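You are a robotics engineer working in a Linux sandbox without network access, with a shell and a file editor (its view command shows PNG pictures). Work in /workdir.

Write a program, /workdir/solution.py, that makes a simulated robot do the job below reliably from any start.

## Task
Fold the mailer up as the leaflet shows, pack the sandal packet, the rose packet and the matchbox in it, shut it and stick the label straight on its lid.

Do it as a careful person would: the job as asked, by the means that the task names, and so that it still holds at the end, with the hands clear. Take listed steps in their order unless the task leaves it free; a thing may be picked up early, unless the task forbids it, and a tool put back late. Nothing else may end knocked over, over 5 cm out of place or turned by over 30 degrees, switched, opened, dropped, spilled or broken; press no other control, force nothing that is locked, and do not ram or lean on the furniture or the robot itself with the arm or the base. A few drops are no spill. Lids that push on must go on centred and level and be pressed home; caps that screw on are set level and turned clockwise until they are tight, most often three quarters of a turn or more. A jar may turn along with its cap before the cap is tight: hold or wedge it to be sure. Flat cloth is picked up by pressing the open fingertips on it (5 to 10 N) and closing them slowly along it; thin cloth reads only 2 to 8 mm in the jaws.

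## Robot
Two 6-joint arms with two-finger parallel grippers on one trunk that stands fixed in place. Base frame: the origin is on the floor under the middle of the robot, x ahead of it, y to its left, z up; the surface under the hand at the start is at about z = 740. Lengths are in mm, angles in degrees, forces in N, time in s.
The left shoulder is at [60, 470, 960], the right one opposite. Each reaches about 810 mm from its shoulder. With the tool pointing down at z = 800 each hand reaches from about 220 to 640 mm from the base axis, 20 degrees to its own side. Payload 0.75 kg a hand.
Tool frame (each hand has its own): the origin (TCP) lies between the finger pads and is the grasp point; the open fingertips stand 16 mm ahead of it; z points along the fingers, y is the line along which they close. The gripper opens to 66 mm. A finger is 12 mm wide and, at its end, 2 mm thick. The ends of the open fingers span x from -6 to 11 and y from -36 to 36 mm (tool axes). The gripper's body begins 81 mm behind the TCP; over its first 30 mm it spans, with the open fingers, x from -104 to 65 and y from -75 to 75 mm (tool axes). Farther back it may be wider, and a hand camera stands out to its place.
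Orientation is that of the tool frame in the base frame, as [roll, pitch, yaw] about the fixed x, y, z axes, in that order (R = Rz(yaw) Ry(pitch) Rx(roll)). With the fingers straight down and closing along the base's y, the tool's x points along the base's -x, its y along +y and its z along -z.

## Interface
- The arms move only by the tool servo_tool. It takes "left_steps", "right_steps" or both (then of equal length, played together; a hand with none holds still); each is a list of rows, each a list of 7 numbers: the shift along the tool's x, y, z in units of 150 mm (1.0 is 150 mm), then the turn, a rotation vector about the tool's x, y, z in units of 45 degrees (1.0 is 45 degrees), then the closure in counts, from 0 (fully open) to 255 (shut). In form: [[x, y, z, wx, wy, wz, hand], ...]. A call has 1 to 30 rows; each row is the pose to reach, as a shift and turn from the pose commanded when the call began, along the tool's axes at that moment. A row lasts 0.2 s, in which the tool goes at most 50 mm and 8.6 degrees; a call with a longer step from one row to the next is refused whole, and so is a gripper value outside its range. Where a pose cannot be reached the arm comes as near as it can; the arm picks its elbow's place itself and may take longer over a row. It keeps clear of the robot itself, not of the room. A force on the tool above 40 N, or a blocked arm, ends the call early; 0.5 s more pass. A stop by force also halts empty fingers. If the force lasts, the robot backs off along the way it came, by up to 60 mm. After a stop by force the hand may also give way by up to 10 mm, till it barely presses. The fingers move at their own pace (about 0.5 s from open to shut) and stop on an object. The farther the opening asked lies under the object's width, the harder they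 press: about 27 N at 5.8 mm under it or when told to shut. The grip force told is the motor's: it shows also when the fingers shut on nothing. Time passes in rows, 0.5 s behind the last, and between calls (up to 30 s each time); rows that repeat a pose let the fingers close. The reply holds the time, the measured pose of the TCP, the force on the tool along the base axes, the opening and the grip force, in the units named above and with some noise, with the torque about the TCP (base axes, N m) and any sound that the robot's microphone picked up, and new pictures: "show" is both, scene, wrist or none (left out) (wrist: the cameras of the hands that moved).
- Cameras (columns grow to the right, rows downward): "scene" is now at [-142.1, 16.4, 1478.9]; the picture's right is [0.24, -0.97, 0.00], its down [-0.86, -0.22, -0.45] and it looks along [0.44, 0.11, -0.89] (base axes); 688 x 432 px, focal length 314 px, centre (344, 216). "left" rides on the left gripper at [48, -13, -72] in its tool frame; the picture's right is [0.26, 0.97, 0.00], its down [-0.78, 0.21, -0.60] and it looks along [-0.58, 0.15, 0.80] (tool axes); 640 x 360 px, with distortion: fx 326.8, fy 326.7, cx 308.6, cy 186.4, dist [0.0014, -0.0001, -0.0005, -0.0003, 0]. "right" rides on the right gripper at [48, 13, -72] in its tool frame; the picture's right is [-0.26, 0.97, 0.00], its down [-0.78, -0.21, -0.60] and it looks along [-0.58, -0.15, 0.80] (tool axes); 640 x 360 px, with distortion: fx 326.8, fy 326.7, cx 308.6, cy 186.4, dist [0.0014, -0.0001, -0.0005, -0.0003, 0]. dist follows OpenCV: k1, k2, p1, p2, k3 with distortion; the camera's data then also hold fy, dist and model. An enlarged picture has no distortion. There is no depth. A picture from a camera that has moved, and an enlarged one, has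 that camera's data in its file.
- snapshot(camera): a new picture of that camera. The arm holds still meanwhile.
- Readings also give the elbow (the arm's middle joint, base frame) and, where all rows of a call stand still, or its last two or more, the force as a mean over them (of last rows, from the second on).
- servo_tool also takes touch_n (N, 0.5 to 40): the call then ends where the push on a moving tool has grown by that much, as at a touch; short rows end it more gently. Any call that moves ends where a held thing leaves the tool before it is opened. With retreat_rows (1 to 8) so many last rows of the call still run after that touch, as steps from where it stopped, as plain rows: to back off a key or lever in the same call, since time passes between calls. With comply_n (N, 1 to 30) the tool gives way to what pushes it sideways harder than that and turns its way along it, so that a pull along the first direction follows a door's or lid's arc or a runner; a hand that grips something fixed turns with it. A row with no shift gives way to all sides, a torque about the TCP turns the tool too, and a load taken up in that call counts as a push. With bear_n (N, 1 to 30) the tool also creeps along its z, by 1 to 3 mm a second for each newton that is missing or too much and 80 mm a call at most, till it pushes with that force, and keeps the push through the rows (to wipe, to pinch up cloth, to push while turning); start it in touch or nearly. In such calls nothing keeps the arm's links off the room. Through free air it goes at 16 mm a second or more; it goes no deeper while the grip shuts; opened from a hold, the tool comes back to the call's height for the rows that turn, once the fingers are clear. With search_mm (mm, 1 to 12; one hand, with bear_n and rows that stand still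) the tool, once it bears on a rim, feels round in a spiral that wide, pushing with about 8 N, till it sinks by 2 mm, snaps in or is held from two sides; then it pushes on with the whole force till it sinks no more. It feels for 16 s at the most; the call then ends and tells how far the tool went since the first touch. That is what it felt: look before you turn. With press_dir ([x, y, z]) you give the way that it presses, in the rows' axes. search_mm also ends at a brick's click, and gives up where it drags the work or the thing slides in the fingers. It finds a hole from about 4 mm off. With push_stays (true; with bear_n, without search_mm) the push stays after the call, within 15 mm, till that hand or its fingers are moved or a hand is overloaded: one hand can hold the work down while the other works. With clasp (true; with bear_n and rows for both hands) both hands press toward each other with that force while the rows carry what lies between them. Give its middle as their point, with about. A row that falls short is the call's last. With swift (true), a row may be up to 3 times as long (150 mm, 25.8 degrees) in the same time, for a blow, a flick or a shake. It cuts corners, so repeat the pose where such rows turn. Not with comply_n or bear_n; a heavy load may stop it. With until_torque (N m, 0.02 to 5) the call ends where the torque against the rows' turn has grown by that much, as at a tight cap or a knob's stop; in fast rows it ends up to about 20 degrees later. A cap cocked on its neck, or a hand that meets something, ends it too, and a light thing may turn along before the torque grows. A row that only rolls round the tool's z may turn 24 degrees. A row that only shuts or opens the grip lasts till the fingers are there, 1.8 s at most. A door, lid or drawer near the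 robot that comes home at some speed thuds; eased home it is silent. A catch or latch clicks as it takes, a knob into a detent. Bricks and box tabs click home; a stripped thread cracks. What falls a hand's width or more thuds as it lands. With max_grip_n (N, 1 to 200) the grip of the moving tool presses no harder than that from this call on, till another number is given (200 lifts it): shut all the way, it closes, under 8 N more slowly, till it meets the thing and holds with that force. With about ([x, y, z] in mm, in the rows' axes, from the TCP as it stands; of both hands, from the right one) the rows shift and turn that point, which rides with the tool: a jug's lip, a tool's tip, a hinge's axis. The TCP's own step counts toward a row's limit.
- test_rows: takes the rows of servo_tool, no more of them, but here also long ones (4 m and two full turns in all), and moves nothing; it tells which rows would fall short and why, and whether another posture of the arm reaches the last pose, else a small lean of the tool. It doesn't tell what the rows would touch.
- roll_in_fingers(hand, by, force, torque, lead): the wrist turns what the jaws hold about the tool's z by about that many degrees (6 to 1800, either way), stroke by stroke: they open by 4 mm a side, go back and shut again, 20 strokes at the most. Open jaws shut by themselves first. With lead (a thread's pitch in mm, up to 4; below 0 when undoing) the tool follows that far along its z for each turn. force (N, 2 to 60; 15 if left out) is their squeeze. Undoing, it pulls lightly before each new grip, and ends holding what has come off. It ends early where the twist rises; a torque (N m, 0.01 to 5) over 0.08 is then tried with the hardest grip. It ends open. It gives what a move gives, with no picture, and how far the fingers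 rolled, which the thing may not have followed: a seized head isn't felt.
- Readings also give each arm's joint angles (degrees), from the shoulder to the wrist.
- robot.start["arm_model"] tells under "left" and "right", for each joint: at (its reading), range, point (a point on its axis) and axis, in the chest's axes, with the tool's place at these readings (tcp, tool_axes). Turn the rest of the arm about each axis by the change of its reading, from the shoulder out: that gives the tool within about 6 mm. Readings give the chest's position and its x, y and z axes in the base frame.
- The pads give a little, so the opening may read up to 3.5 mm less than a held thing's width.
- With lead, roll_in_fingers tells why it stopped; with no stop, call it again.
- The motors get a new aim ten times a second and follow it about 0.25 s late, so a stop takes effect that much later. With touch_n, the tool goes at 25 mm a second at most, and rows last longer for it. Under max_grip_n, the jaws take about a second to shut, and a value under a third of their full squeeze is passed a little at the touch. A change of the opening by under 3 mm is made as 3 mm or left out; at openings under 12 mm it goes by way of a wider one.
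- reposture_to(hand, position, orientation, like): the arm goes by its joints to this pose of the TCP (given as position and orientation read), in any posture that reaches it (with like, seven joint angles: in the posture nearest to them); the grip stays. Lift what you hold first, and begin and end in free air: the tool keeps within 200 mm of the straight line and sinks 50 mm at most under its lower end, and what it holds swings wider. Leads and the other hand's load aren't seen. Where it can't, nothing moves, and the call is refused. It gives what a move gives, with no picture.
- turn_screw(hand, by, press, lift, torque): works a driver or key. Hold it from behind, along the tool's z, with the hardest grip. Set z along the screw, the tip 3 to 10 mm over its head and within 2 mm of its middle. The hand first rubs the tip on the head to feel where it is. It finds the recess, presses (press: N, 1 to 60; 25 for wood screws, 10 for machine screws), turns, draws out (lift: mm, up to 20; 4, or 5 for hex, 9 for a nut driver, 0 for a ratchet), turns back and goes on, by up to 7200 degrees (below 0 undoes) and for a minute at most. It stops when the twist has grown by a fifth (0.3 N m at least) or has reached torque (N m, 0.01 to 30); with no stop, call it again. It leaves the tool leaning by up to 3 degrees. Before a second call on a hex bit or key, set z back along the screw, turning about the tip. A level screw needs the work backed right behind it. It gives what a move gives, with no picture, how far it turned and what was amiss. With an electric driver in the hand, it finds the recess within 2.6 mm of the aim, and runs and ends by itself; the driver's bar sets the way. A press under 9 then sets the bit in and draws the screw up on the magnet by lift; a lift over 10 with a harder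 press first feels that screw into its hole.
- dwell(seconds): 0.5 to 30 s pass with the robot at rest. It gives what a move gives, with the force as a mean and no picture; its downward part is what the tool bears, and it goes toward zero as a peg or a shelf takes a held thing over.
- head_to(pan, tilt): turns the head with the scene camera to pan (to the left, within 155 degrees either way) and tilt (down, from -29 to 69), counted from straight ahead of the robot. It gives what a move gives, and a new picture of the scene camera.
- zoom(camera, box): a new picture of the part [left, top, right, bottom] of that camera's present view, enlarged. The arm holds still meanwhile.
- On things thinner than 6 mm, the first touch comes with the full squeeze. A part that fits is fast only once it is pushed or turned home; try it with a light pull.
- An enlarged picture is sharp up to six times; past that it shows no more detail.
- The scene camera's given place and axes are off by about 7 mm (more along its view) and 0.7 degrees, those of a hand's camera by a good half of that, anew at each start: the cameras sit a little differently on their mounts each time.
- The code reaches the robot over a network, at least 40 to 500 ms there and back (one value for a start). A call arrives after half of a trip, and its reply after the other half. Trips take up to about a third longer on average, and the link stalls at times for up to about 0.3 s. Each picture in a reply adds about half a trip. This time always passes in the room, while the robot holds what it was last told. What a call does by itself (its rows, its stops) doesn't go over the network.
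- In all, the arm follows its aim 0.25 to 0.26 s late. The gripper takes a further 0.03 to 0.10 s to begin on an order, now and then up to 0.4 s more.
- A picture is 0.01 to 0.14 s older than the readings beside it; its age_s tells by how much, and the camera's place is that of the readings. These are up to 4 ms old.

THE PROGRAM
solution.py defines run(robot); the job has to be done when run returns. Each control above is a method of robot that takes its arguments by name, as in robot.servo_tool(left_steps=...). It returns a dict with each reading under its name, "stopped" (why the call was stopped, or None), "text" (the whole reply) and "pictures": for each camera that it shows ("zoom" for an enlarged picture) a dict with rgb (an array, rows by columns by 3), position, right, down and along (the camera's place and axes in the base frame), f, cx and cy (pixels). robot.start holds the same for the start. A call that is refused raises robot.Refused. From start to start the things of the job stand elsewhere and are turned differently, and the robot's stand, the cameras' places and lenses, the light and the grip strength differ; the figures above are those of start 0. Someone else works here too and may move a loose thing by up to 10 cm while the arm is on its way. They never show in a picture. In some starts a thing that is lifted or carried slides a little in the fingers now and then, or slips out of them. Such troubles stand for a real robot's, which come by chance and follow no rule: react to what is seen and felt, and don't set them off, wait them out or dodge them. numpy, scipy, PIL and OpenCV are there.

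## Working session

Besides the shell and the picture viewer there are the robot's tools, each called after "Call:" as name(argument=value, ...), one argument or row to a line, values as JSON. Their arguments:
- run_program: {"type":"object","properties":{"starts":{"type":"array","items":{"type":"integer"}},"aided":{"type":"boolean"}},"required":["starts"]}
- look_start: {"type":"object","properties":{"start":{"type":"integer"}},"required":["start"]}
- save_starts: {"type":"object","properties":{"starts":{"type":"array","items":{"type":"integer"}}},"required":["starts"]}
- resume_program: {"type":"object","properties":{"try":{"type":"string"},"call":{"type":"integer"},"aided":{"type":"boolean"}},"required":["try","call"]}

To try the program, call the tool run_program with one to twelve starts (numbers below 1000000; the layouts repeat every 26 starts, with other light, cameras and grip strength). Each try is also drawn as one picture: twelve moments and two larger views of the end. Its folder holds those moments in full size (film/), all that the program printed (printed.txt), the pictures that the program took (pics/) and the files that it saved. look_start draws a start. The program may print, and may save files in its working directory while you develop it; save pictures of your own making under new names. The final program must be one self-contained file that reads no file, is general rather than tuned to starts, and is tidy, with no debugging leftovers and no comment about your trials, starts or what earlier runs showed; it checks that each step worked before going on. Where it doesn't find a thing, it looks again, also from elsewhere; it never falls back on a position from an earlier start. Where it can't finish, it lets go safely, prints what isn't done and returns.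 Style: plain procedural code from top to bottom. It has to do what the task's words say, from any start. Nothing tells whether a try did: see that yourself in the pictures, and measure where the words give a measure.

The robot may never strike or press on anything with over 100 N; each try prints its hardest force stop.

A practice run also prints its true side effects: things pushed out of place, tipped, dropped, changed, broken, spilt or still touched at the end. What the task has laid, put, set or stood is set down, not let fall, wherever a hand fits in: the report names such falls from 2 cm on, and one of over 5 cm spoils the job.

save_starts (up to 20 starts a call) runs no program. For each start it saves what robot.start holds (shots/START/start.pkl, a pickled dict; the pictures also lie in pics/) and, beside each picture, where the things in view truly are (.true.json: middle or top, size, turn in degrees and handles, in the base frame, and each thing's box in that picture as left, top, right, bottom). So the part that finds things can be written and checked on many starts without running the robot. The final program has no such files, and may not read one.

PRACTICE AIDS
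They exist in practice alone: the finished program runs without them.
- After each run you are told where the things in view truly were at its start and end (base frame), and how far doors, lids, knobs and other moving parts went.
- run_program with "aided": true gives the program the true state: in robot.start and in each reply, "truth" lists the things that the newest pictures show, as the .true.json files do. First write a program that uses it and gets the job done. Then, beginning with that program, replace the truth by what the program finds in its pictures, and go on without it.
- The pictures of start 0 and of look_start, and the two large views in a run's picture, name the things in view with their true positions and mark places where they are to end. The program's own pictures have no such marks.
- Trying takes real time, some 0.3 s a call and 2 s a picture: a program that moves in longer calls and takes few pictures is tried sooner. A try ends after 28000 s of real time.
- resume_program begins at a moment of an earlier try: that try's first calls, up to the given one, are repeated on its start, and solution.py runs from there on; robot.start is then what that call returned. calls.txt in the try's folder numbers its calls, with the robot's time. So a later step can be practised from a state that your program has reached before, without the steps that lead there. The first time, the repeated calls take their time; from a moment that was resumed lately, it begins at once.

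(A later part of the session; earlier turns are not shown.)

Call:
run_program(
  starts=[1,5,6,16,20],
  aided=true,
)

```text
start 1: the program ran to its end; ended at 104 s after 35 calls; force stops 0; side effects: none; picture: runs/066_start1/film.png
truly, at the start (base frame, mm): mailer middle [351.0, -5.0, 741.0], turned -79.0 degrees; sandal packet middle [302.0, -263.0, 751.0], turned 172.0 degrees; mailer inside top [354.0, -5.0, 742.0], turned -79.0 degrees; rose packet middle [577.0, -246.0, 751.0], turned 127.0 degrees; matchbox middle [412.0, -234.0, 748.0], turned 70.0 degrees; label middle [487.0, 286.0, 815.0], turned -90.0 degrees; mailer left outer wall middle [329.0, 103.0, 741.0], turned to -0.0 degrees (shut 90.0, open 0.0); mailer left wall top middle [324.0, 128.0, 741.0], turned to -0.0 degrees (shut 90.0, open 0.0); mailer left back ear middle [402.0, 112.0, 741.0], turned to 0.0 degrees (shut 90.0, open 0.0); mailer left front ear middle [258.0, 84.0, 741.0], turned to -0.0 degrees (shut 90.0, open 0.0); mailer left inner wall middle [319.0, 154.0, 741.0], turned to 0.0 degrees (shut 90.0, open 0.0); mailer back wall middle [424.0, 9.0, 741.0], turned to -0.0 degrees (shut 90.0, open 0.0); mailer front wall middle [277.0, -20.0, 741.0], turned to 0.0 degrees (shut 90.0, open 0.0); mailer left lid wing middle [480.0, 117.0, 741.0], turned to 0.0 degrees (shut 90.0, open 0.0); mailer lid middle [497.0, 23.0, 741.0], turned to -0.0 degrees (shut 90.0, open 0.0); mailer right outer wall middle [372.0, -113.0, 741.0], turned to -0.0 degrees (shut 90.0, open 0.0)
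truly, at the end (base frame, mm): mailer middle [351.0, -5.0, 741.0], turned -79.0 degrees; sandal packet middle [302.0, -263.0, 751.0], turned 172.0 degrees; mailer inside top [354.0, -5.0, 742.0], turned -79.0 degrees; rose packet middle [577.0, -246.0, 751.0], turned 127.0 degrees; matchbox middle [412.0, -234.0, 748.0], turned 70.0 degrees; label middle [487.0, 286.0, 815.0], turned -90.0 degrees; purple pot middle [330.0, -436.0, 762.0], turned -90.0 degrees; green pot middle [330.0, -360.0, 762.0], turned -90.0 degrees; red pot middle [330.0, -512.0, 762.0], turned -90.0 degrees; yellow pot middle [330.0, -588.0, 762.0], turned -90.0 degrees; short divider middle [515.0, -395.0, 761.0], turned 0.0 degrees; short divider middle [515.0, -431.0, 761.0], turned 0.0 degrees; long divider middle [515.0, -359.0, 761.0], turned 0.0 degrees; label feeder middle [530.0, 286.0, 777.0], turned -90.0 degrees; mailer left inner wall middle [319.0, 154.0, 741.0], turned to 0.0 degrees (shut 90.0, open 0.0); gift box middle [515.0, -590.0, 777.0], turned -90.0 degrees
truly, parts that move: mailer left outer wall turns from 90 (shut) to 0 (open) degrees: -0 at the start, -0 to -0 on the way, -0 at the end; mailer left wall top turns from 90 (shut) to 0 (open) degrees: -0 at the start, -0 to -0 on the way, -0 at the end; mailer left back ear turns from 90 (shut) to 0 (open) degrees: 0 at the start, 0 to 0 on the way, 0 at the end; mailer left front ear turns from 90 (shut) to 0 (open) degrees: -0 at the start, -0 to -0 on the way, -0 at the end; mailer left inner wall turns from 90 (shut) to 0 (open) degrees: 0 at the start, 0 to 0 on the way, 0 at the end; mailer back wall turns from 90 (shut) to 0 (open) degrees: -0 at the start, -0 to -0 on the way, -0 at the end; mailer front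 wall turns from 90 (shut) to 0 (open) degrees: 0 at the start, 0 to 0 on the way, 0 at the end; mailer left lid wing turns from 90 (shut) to 0 (open) degrees: 0 at the start, 0 to 0 on the way, 0 at the end

start 5: the program ran to its end; ended at 92 s after 35 calls; force stops 0; side effects: none; picture: runs/066_start5/film.png
truly, at the start (base frame, mm): mailer middle [343.0, 91.0, 741.0], turned -120.0 degrees; sandal packet middle [479.0, -108.0, 752.0], turned 119.0 degrees; mailer inside top [346.0, 89.0, 742.0], turned -120.0 degrees; rose packet middle [387.0, -233.0, 751.0], turned -77.0 degrees; matchbox middle [577.0, -73.0, 748.0], turned -25.0 degrees; label middle [464.0, 267.0, 815.0], turned -53.0 degrees; long divider middle [465.0, -309.0, 761.0], turned 0.0 degrees; green pot middle [280.0, -310.0, 762.0], turned -90.0 degrees; mailer right lid wing middle [425.0, -67.0, 741.0], turned to 0.0 degrees (shut 90.0, open 0.0); mailer right back ear middle [353.0, -37.0, 741.0], turned to 0.0 degrees (shut 90.0, open 0.0); short divider middle [465.0, -345.0, 761.0], turned 0.0 degrees; mailer right inner wall middle [261.0, -49.0, 741.0], turned to 0.0 degrees (shut 90.0, open 0.0); mailer right wall top middle [274.0, -27.0, 741.0], turned to 0.0 degrees (shut 90.0, open 0.0); short divider middle [465.0, -381.0, 761.0], turned 0.0 degrees; mailer right outer wall middle [287.0, -4.0, 741.0], turned to 0.0 degrees (shut 90.0, open 0.0); purple pot middle [280.0, -386.0, 762.0], turned -90.0 degrees
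truly, at the end (base frame, mm): mailer middle [343.0, 91.0, 741.0], turned -120.0 degrees; sandal packet middle [479.0, -108.0, 752.0], turned 119.0 degrees; mailer inside top [346.0, 89.0, 742.0], turned -120.0 degrees; rose packet middle [387.0, -233.0, 751.0], turned -77.0 degrees; matchbox middle [577.0, -73.0, 748.0], turned -25.0 degrees; label middle [464.0, 267.0, 815.0], turned -53.0 degrees; purple pot middle [280.0, -386.0, 762.0], turned -90.0 degrees; red pot middle [280.0, -462.0, 762.0], turned -90.0 degrees; green pot middle [280.0, -310.0, 762.0], turned -90.0 degrees; yellow pot middle [280.0, -538.0, 762.0], turned -90.0 degrees; short divider middle [465.0, -381.0, 761.0], turned 0.0 degrees; short divider middle [465.0, -345.0, 761.0], turned 0.0 degrees; long divider middle [465.0, -309.0, 761.0], turned 0.0 degrees; gift box middle [465.0, -540.0, 777.0], turned -90.0 degrees; mailer left front ear middle [332.0, 219.0, 741.0], turned to -0.0 degrees (shut 90.0, open 0.0); label feeder middle [499.0, 293.0, 777.0], turned -53.0 degrees
truly, parts that move: mailer right lid wing turns from 90 (shut) to 0 (open) degrees: 0 at the start, 0 to 0 on the way, 0 at the end; mailer right back ear turns from 90 (shut) to 0 (open) degrees: 0 at the start, 0 to 0 on the way, 0 at the end; mailer right inner wall turns from 90 (shut) to 0 (open) degrees: 0 at the start, 0 to 0 on the way, 0 at the end; mailer right wall top turns from 90 (shut) to 0 (open) degrees: 0 at the start, 0 to 0 on the way, 0 at the end; mailer right outer wall turns from 90 (shut) to 0 (open) degrees: 0 at the start, 0 to 0 on the way, 0 at the end; mailer left front ear turns from 90 (shut) to 0 (open) degrees: -0 at the start, -0 to -0 on the way, -0 at the end; mailer left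 outer wall turns from 90 (shut) to 0 (open) degrees: -0 at the start, -0 to -0 on the way, -0 at the end; mailer left wall top turns from 90 (shut) to 0 (open) degrees: -0 at the start, -0 to -0 on the way, -0 at the end

start 6: the program ran to its end; ended at 99 s after 35 calls; force stops 0; side effects: none; picture: runs/066_start6/film.png
truly, at the start (base frame, mm): mailer middle [382.0, 90.0, 741.0], turned 20.0 degrees; sandal packet middle [494.0, -81.0, 751.0], turned 177.0 degrees; mailer inside top [380.0, 93.0, 742.0], turned 20.0 degrees; rose packet middle [574.0, -190.0, 751.0], turned 76.0 degrees; matchbox middle [570.0, 10.0, 748.0], turned -131.0 degrees; label middle [451.0, 284.0, 815.0], turned -86.0 degrees; mailer left front ear middle [308.0, -15.0, 741.0], turned to -0.0 degrees (shut 90.0, open 0.0); mailer back wall middle [356.0, 160.0, 741.0], turned to 0.0 degrees (shut 90.0, open 0.0); mailer left back ear middle [258.0, 123.0, 741.0], turned to 0.0 degrees (shut 90.0, open 0.0); mailer lid middle [331.0, 230.0, 741.0], turned to 0.0 degrees (shut 90.0, open 0.0); mailer left lid wing middle [241.0, 199.0, 741.0], turned to -0.0 degrees (shut 90.0, open 0.0); mailer front wall middle [407.0, 19.0, 741.0], turned to 0.0 degrees (shut 90.0, open 0.0); mailer left outer wall middle [278.0, 52.0, 741.0], turned to -0.0 degrees (shut 90.0, open 0.0); mailer left wall top middle [254.0, 43.0, 741.0], turned to 0.0 degrees (shut 90.0, open 0.0); mailer left inner wall middle [229.0, 35.0, 741.0], turned to 0.0 degrees (shut 90.0, open 0.0); mailer tuck flap middle [308.0, 296.0, 741.0], turned to -0.0 degrees (shut 90.0, open 0.0)
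truly, at the end (base frame, mm): mailer middle [382.0, 90.0, 741.0], turned 20.0 degrees; sandal packet middle [494.0, -81.0, 751.0], turned 177.0 degrees; mailer inside top [380.0, 93.0, 742.0], turned 20.0 degrees; rose packet middle [574.0, -190.0, 751.0], turned 76.0 degrees; matchbox middle [570.0, 10.0, 748.0], turned -131.0 degrees; label middle [451.0, 284.0, 815.0], turned -86.0 degrees; purple pot middle [280.0, -386.0, 762.0], turned -90.0 degrees; red pot middle [280.0, -462.0, 762.0], turned -90.0 degrees; green pot middle [280.0, -310.0, 762.0], turned -90.0 degrees; yellow pot middle [280.0, -538.0, 762.0], turned -90.0 degrees; mailer tuck flap middle [308.0, 296.0, 741.0], turned to -0.0 degrees (shut 90.0, open 0.0); short divider middle [465.0, -381.0, 761.0], turned 0.0 degrees; short divider middle [465.0, -345.0, 761.0], turned 0.0 degrees; long divider middle [465.0, -309.0, 761.0], turned 0.0 degrees; gift box middle [465.0, -540.0, 777.0], turned -90.0 degrees; mailer lid middle [331.0, 230.0, 741.0], turned to 0.0 degrees (shut 90.0, open 0.0)
truly, parts that move: mailer left front ear turns from 90 (shut) to 0 (open) degrees: -0 at the start, -0 to -0 on the way, -0 at the end; mailer back wall turns from 90 (shut) to 0 (open) degrees: 0 at the start, 0 to 0 on the way, 0 at the end; mailer left back ear turns from 90 (shut) to 0 (open) degrees: 0 at the start, 0 to 0 on the way, 0 at the end; mailer lid turns from 90 (shut) to 0 (open) degrees: 0 at the start, 0 to 0 on the way, 0 at the end; mailer left lid wing turns from 90 (shut) to 0 (open) degrees: -0 at the start, -0 to -0 on the way, -0 at the end; mailer front wall turns from 90 (shut) to 0 (open) degrees: 0 at the start, 0 to 0 on the way, 0 at the end; mailer left outer wall turns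 from 90 (shut) to 0 (open) degrees: -0 at the start, -0 to -0 on the way, -0 at the end; mailer left wall top turns from 90 (shut) to 0 (open) degrees: 0 at the start, 0 to 0 on the way, 0 at the end

start 16: the program ran to its end; ended at 96 s after 35 calls; force stops 0; side effects: none; picture: runs/066_start16/film.png
truly, at the start (base frame, mm): mailer middle [355.0, -1.0, 741.0], turned -90.0 degrees; sandal packet middle [400.0, -175.0, 753.0], turned 66.0 degrees; mailer inside top [359.0, -1.0, 742.0], turned -90.0 degrees; rose packet middle [493.0, -201.0, 751.0], turned 85.0 degrees; matchbox middle [536.0, -114.0, 750.0], turned -117.0 degrees; label middle [435.0, 296.0, 815.0], turned -66.0 degrees; mailer left wall top middle [355.0, 136.0, 741.0], turned to -0.0 degrees (shut 90.0, open 0.0); mailer left inner wall middle [354.0, 161.0, 741.0], turned to -0.0 degrees (shut 90.0, open 0.0); mailer left outer wall middle [355.0, 109.0, 741.0], turned to -0.0 degrees (shut 90.0, open 0.0); mailer left front ear middle [281.0, 104.0, 741.0], turned to -0.0 degrees (shut 90.0, open 0.0); mailer left back ear middle [428.0, 105.0, 741.0], turned to 0.0 degrees (shut 90.0, open 0.0); mailer right inner wall middle [357.0, -163.0, 741.0], turned to -0.0 degrees (shut 90.0, open 0.0); mailer right wall top middle [356.0, -137.0, 741.0], turned to -0.0 degrees (shut 90.0, open 0.0); mailer right outer wall middle [356.0, -111.0, 741.0], turned to -0.0 degrees (shut 90.0, open 0.0); mailer right front ear middle [283.0, -106.0, 741.0], turned to -0.0 degrees (shut 90.0, open 0.0); mailer front wall middle [281.0, -1.0, 741.0], turned to -0.0 degrees (shut 90.0, open 0.0)
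truly, at the end (base frame, mm): mailer middle [355.0, -1.0, 741.0], turned -90.0 degrees; sandal packet middle [400.0, -175.0, 753.0], turned 66.0 degrees; mailer inside top [359.0, -1.0, 742.0], turned -90.0 degrees; rose packet middle [493.0, -201.0, 751.0], turned 85.0 degrees; matchbox middle [536.0, -114.0, 750.0], turned -117.0 degrees; label middle [435.0, 296.0, 815.0], turned -66.0 degrees; purple pot middle [280.0, -386.0, 762.0], turned -90.0 degrees; red pot middle [280.0, -462.0, 762.0], turned -90.0 degrees; green pot middle [280.0, -310.0, 762.0], turned -90.0 degrees; yellow pot middle [280.0, -538.0, 762.0], turned -90.0 degrees; short divider middle [465.0, -381.0, 761.0], turned 0.0 degrees; short divider middle [465.0, -345.0, 761.0], turned 0.0 degrees; label feeder middle [474.0, 314.0, 777.0], turned -66.0 degrees; long divider middle [465.0, -309.0, 761.0], turned 0.0 degrees; gift box middle [465.0, -540.0, 777.0], turned -90.0 degrees; brass burner middle [345.0, -660.0, 768.0], turned -90.0 degrees
truly, parts that move: mailer left wall top turns from 90 (shut) to 0 (open) degrees: -0 at the start, -0 to -0 on the way, -0 at the end; mailer left inner wall turns from 90 (shut) to 0 (open) degrees: -0 at the start, -0 to -0 on the way, -0 at the end; mailer left outer wall turns from 90 (shut) to 0 (open) degrees: -0 at the start, -0 to -0 on the way, -0 at the end; mailer left front ear turns from 90 (shut) to 0 (open) degrees: -0 at the start, -0 to -0 on the way, -0 at the end; mailer left back ear turns from 90 (shut) to 0 (open) degrees: 0 at the start, 0 to 0 on the way, 0 at the end; mailer right inner wall turns from 90 (shut) to 0 (open) degrees: -0 at the start, -0 to -0 on the way, -0 at the end; mailer right wall top turns from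 90 (shut) to 0 (open) degrees: -0 at the start, -0 to -0 on the way, -0 at the end; mailer right outer wall turns from 90 (shut) to 0 (open) degrees: -0 at the start, -0 to -0 on the way, -0 at the end

start 20: the program ran to its end; ended at 104 s after 35 calls; force stops 0; side effects: none; picture: runs/066_start20/film.png
truly, at the start (base frame, mm): mailer middle [372.0, 30.0, 741.0], turned -71.0 degrees; sandal packet middle [525.0, -155.0, 751.0], turned 57.0 degrees; mailer inside top [376.0, 32.0, 742.0], turned -71.0 degrees; rose packet middle [367.0, -259.0, 751.0], turned -143.0 degrees; matchbox middle [569.0, -264.0, 748.0], turned 27.0 degrees; label middle [536.0, 237.0, 815.0], turned -58.0 degrees; mailer left front ear middle [269.0, 106.0, 741.0], turned to -0.0 degrees (shut 90.0, open 0.0); green pot middle [330.0, -360.0, 762.0], turned -90.0 degrees; mailer left outer wall middle [337.0, 134.0, 741.0], turned to -0.0 degrees (shut 90.0, open 0.0); mailer left wall top middle [328.0, 159.0, 741.0], turned to -0.0 degrees (shut 90.0, open 0.0); mailer left inner wall middle [320.0, 184.0, 741.0], turned to 0.0 degrees (shut 90.0, open 0.0); mailer right inner wall middle [424.0, -123.0, 741.0], turned to 0.0 degrees (shut 90.0, open 0.0); mailer front wall middle [301.0, 6.0, 741.0], turned to 0.0 degrees (shut 90.0, open 0.0); mailer right wall top middle [416.0, -99.0, 741.0], turned to -0.0 degrees (shut 90.0, open 0.0); mailer right front ear middle [337.0, -93.0, 741.0], turned to -0.0 degrees (shut 90.0, open 0.0); mailer left back ear middle [408.0, 154.0, 741.0], turned to 0.0 degrees (shut 90.0, open 0.0)
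truly, at the end (base frame, mm): mailer middle [372.0, 30.0, 741.0], turned -71.0 degrees; sandal packet middle [525.0, -155.0, 751.0], turned 57.0 degrees; mailer inside top [376.0, 32.0, 742.0], turned -71.0 degrees; rose packet middle [367.0, -259.0, 751.0], turned -143.0 degrees; matchbox middle [569.0, -264.0, 748.0], turned 27.0 degrees; label middle [536.0, 237.0, 815.0], turned -58.0 degrees; purple pot middle [330.0, -436.0, 762.0], turned -90.0 degrees; green pot middle [330.0, -360.0, 762.0], turned -90.0 degrees; red pot middle [330.0, -512.0, 762.0], turned -90.0 degrees; yellow pot middle [330.0, -588.0, 762.0], turned -90.0 degrees; short divider middle [515.0, -395.0, 761.0], turned 0.0 degrees; short divider middle [515.0, -431.0, 761.0], turned 0.0 degrees; long divider middle [515.0, -359.0, 761.0], turned 0.0 degrees; mailer left inner wall middle [320.0, 184.0, 741.0], turned to 0.0 degrees (shut 90.0, open 0.0); mailer left wall top middle [328.0, 159.0, 741.0], turned to -0.0 degrees (shut 90.0, open 0.0); gift box middle [515.0, -590.0, 777.0], turned -90.0 degrees
truly, parts that move: mailer left front ear turns from 90 (shut) to 0 (open) degrees: -0 at the start, -0 to -0 on the way, -0 at the end; mailer left outer wall turns from 90 (shut) to 0 (open) degrees: -0 at the start, -0 to -0 on the way, -0 at the end; mailer left wall top turns from 90 (shut) to 0 (open) degrees: -0 at the start, -0 to -0 on the way, -0 at the end; mailer left inner wall turns from 90 (shut) to 0 (open) degrees: 0 at the start, 0 to 0 on the way, 0 at the end; mailer right inner wall turns from 90 (shut) to 0 (open) degrees: 0 at the start, 0 to 0 on the way, 0 at the end; mailer front wall turns from 90 (shut) to 0 (open) degrees: 0 at the start, 0 to 0 on the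 way, 0 at the end; mailer right wall top turns from 90 (shut) to 0 (open) degrees: -0 at the start, -0 to -0 on the way, -0 at the end; mailer right front ear turns from 90 (shut) to 0 (open) degrees: -0 at the start, -0 to -0 on the way, -0 at the end
```

```bash
cd /workdir && for R in $(ls -d runs/* | tail -5); do echo $R; cut -c1-250 $R/notes.txt | sed 's/array//g;s/np.float64//g' | grep -v checkpoint; done
```

```text
runs/066_start1
[24] calibrated [6, 6] 0.32 [354.2  -4.4 -78.5] {'left': ([ 1.2,  0. , -0. , -2.1,  0.2,  4. ]), 'right': ([ 0.5,  0.2, -0.1, -0.9, -1.5, -2. ])}
[25] look 0.96 [354.4  -4.4 -78.5] 
[25] bias [3.4 0.6 0.5]
[27] label ((1.0), [(0.15), (0.34), (0.36), (1.0)]) [488.  288.   90.5] err [1.  2.  0.5]
[29] sandal packet ((0.7261904761904762), [(0.32), (0.38), (0.73)]) [ 307.6 -262.    -9.8] err [ 5.6  1.  -1.8]
[31] rose packet ((0.9166666666666666), [(0.25), (0.42), (0.92)]) [ 581.  -242.8  126.7] err [ 4.   3.2 -0.3]
[33] matchbox ((0.9714285714285714), [(0.23), (0.97)]) [ 416.8 -232.4   70.4] err [4.8 1.6 0.4]
runs/066_start16
[24] calibrated [6, 6] 0.33 [353.    0.  -89.7] {'left': ([-1.1,  0.7, -0.8,  3.5,  1.4, -1.3]), 'right': ([ 0.3,  0.2, -0.2, -0.8,  0.8, -0.2])}
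[25] look 0.87 [353.3   0.  -89.7] 
[25] bias [-1.7  1.   0.3]
[27] label ((0.9891304347826086), [0.0, (0.16), (0.34), (0.99)]) [432.8 296.4 113.7] err [-2.2  0.4 -0.3]
[29] sandal packet ((0.5), [(0.24), (0.26), (0.5)]) [ 397.6 -174.4   66.5] err [-2.4  0.6  0.5]
[31] rose packet ((0.8928571428571429), [(0.27), (0.88), (0.89)]) [ 489.7 -200.6   84.3] err [-3.3  0.4 -0.7]
[33] matchbox ((0.7), [(0.7)]) [ 533.7 -113.3   63.2] err [-2.3  0.7  0.2]
runs/066_start20
[24] calibrated [6, 6] 0.22 [369.7  34.1 -70.6] {'left': ([0.5, 0.2, 0.2, 0.9, 2.2, 3.6]), 'right': ([ 0.1,  0.2, -0.1,  0.8, -0.3,  3.4])}
[25] look 0.96 [369.9  34.2 -70.6] 
[25] bias [-2.1  4.2  0.4]
[27] label ((1.0), [(0.23), (0.32), (0.32), (1.0)]) [531.5 241.7 122.4] err [-4.5  4.7  0.4]
[29] sandal packet ((0.6190476190476191), [(0.31), (0.36), (0.62)]) [ 524.  -148.9   59. ] err [-1.   6.1  2. ]
[31] rose packet ((1.0), [(0.27), (0.37), (1.0)]) [ 366.9 -254.2   38. ] err [-0.1  4.8  1. ]
[33] matchbox ((0.6857142857142857), [0.0, (0.69)]) [ 568.2 -258.3   27.1] err [-0.8  5.7  0.1]
runs/066_start5
[24] calibrated [6, 6] 0.36 [ 345.5   92.7 -120.2] {'left': ([ 0.1,  0.1, -0.1,  0.2, -0.3,  1.4]), 'right': ([-0.4, -0.1, -0.5,  1.5, -0.3,  1. ])}
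[25] look 0.83 [ 345.6   92.7 -120.2] 
[25] bias [ 2.6  1.7 -0.2]
[27] label ((1.0), [(0.16), (0.29), (0.35), (1.0)]) [466.7 268.7 126.6] err [ 2.7  1.7 -0.4]
[29] sandal packet ((0.5357142857142857), [(0.17), (0.2), (0.27), (0.54)]) [ 482.6 -105.9  117.7] err [ 3.6  2.1 -1.3]
[31] rose packet ((1.0), [(0.26), (0.36), (1.0)]) [ 390.  -231.4  102.7] err [ 3.   1.6 -0.3]
[33] matchbox ((0.5), [(0.5)]) [578.2 -70.4 155.7] err [1.2 2.6 0.7]
runs/066_start6
[24] calibrated [6, 6] 0.55 [387.4  90.1  20.2] {'left': ([ 2.3, -0.5,  0.4, -5.4, -0.8,  2.6]), 'right': ([-0.2, -0.3,  0.6,  1.1, -2.4,  2. ])}
[25] look 0.81 [387.4  90.2  20.2] 
[25] bias [5.4 0.2 0.2]
[27] label ((1.0), [(0.26), (0.35), (0.36), (1.0)]) [454.5 284.7  94.6] err [3.5 0.7 0.6]
[29] sandal packet ((0.7023809523809523), [(0.18), (0.2), (0.35), (0.7)]) [500.6 -79.2  -3.3] err [ 6.6  1.8 -0.3]
[31] rose packet ((1.0), [(0.64), (0.99), (1.0)]) [ 580.1 -187.5   77. ] err [6.1 2.5 1. ]
[33] matchbox ((0.6714285714285714), [(0.21), (0.67)]) [574.5  11.3  49.3] err [4.5 1.3 0.3]
```

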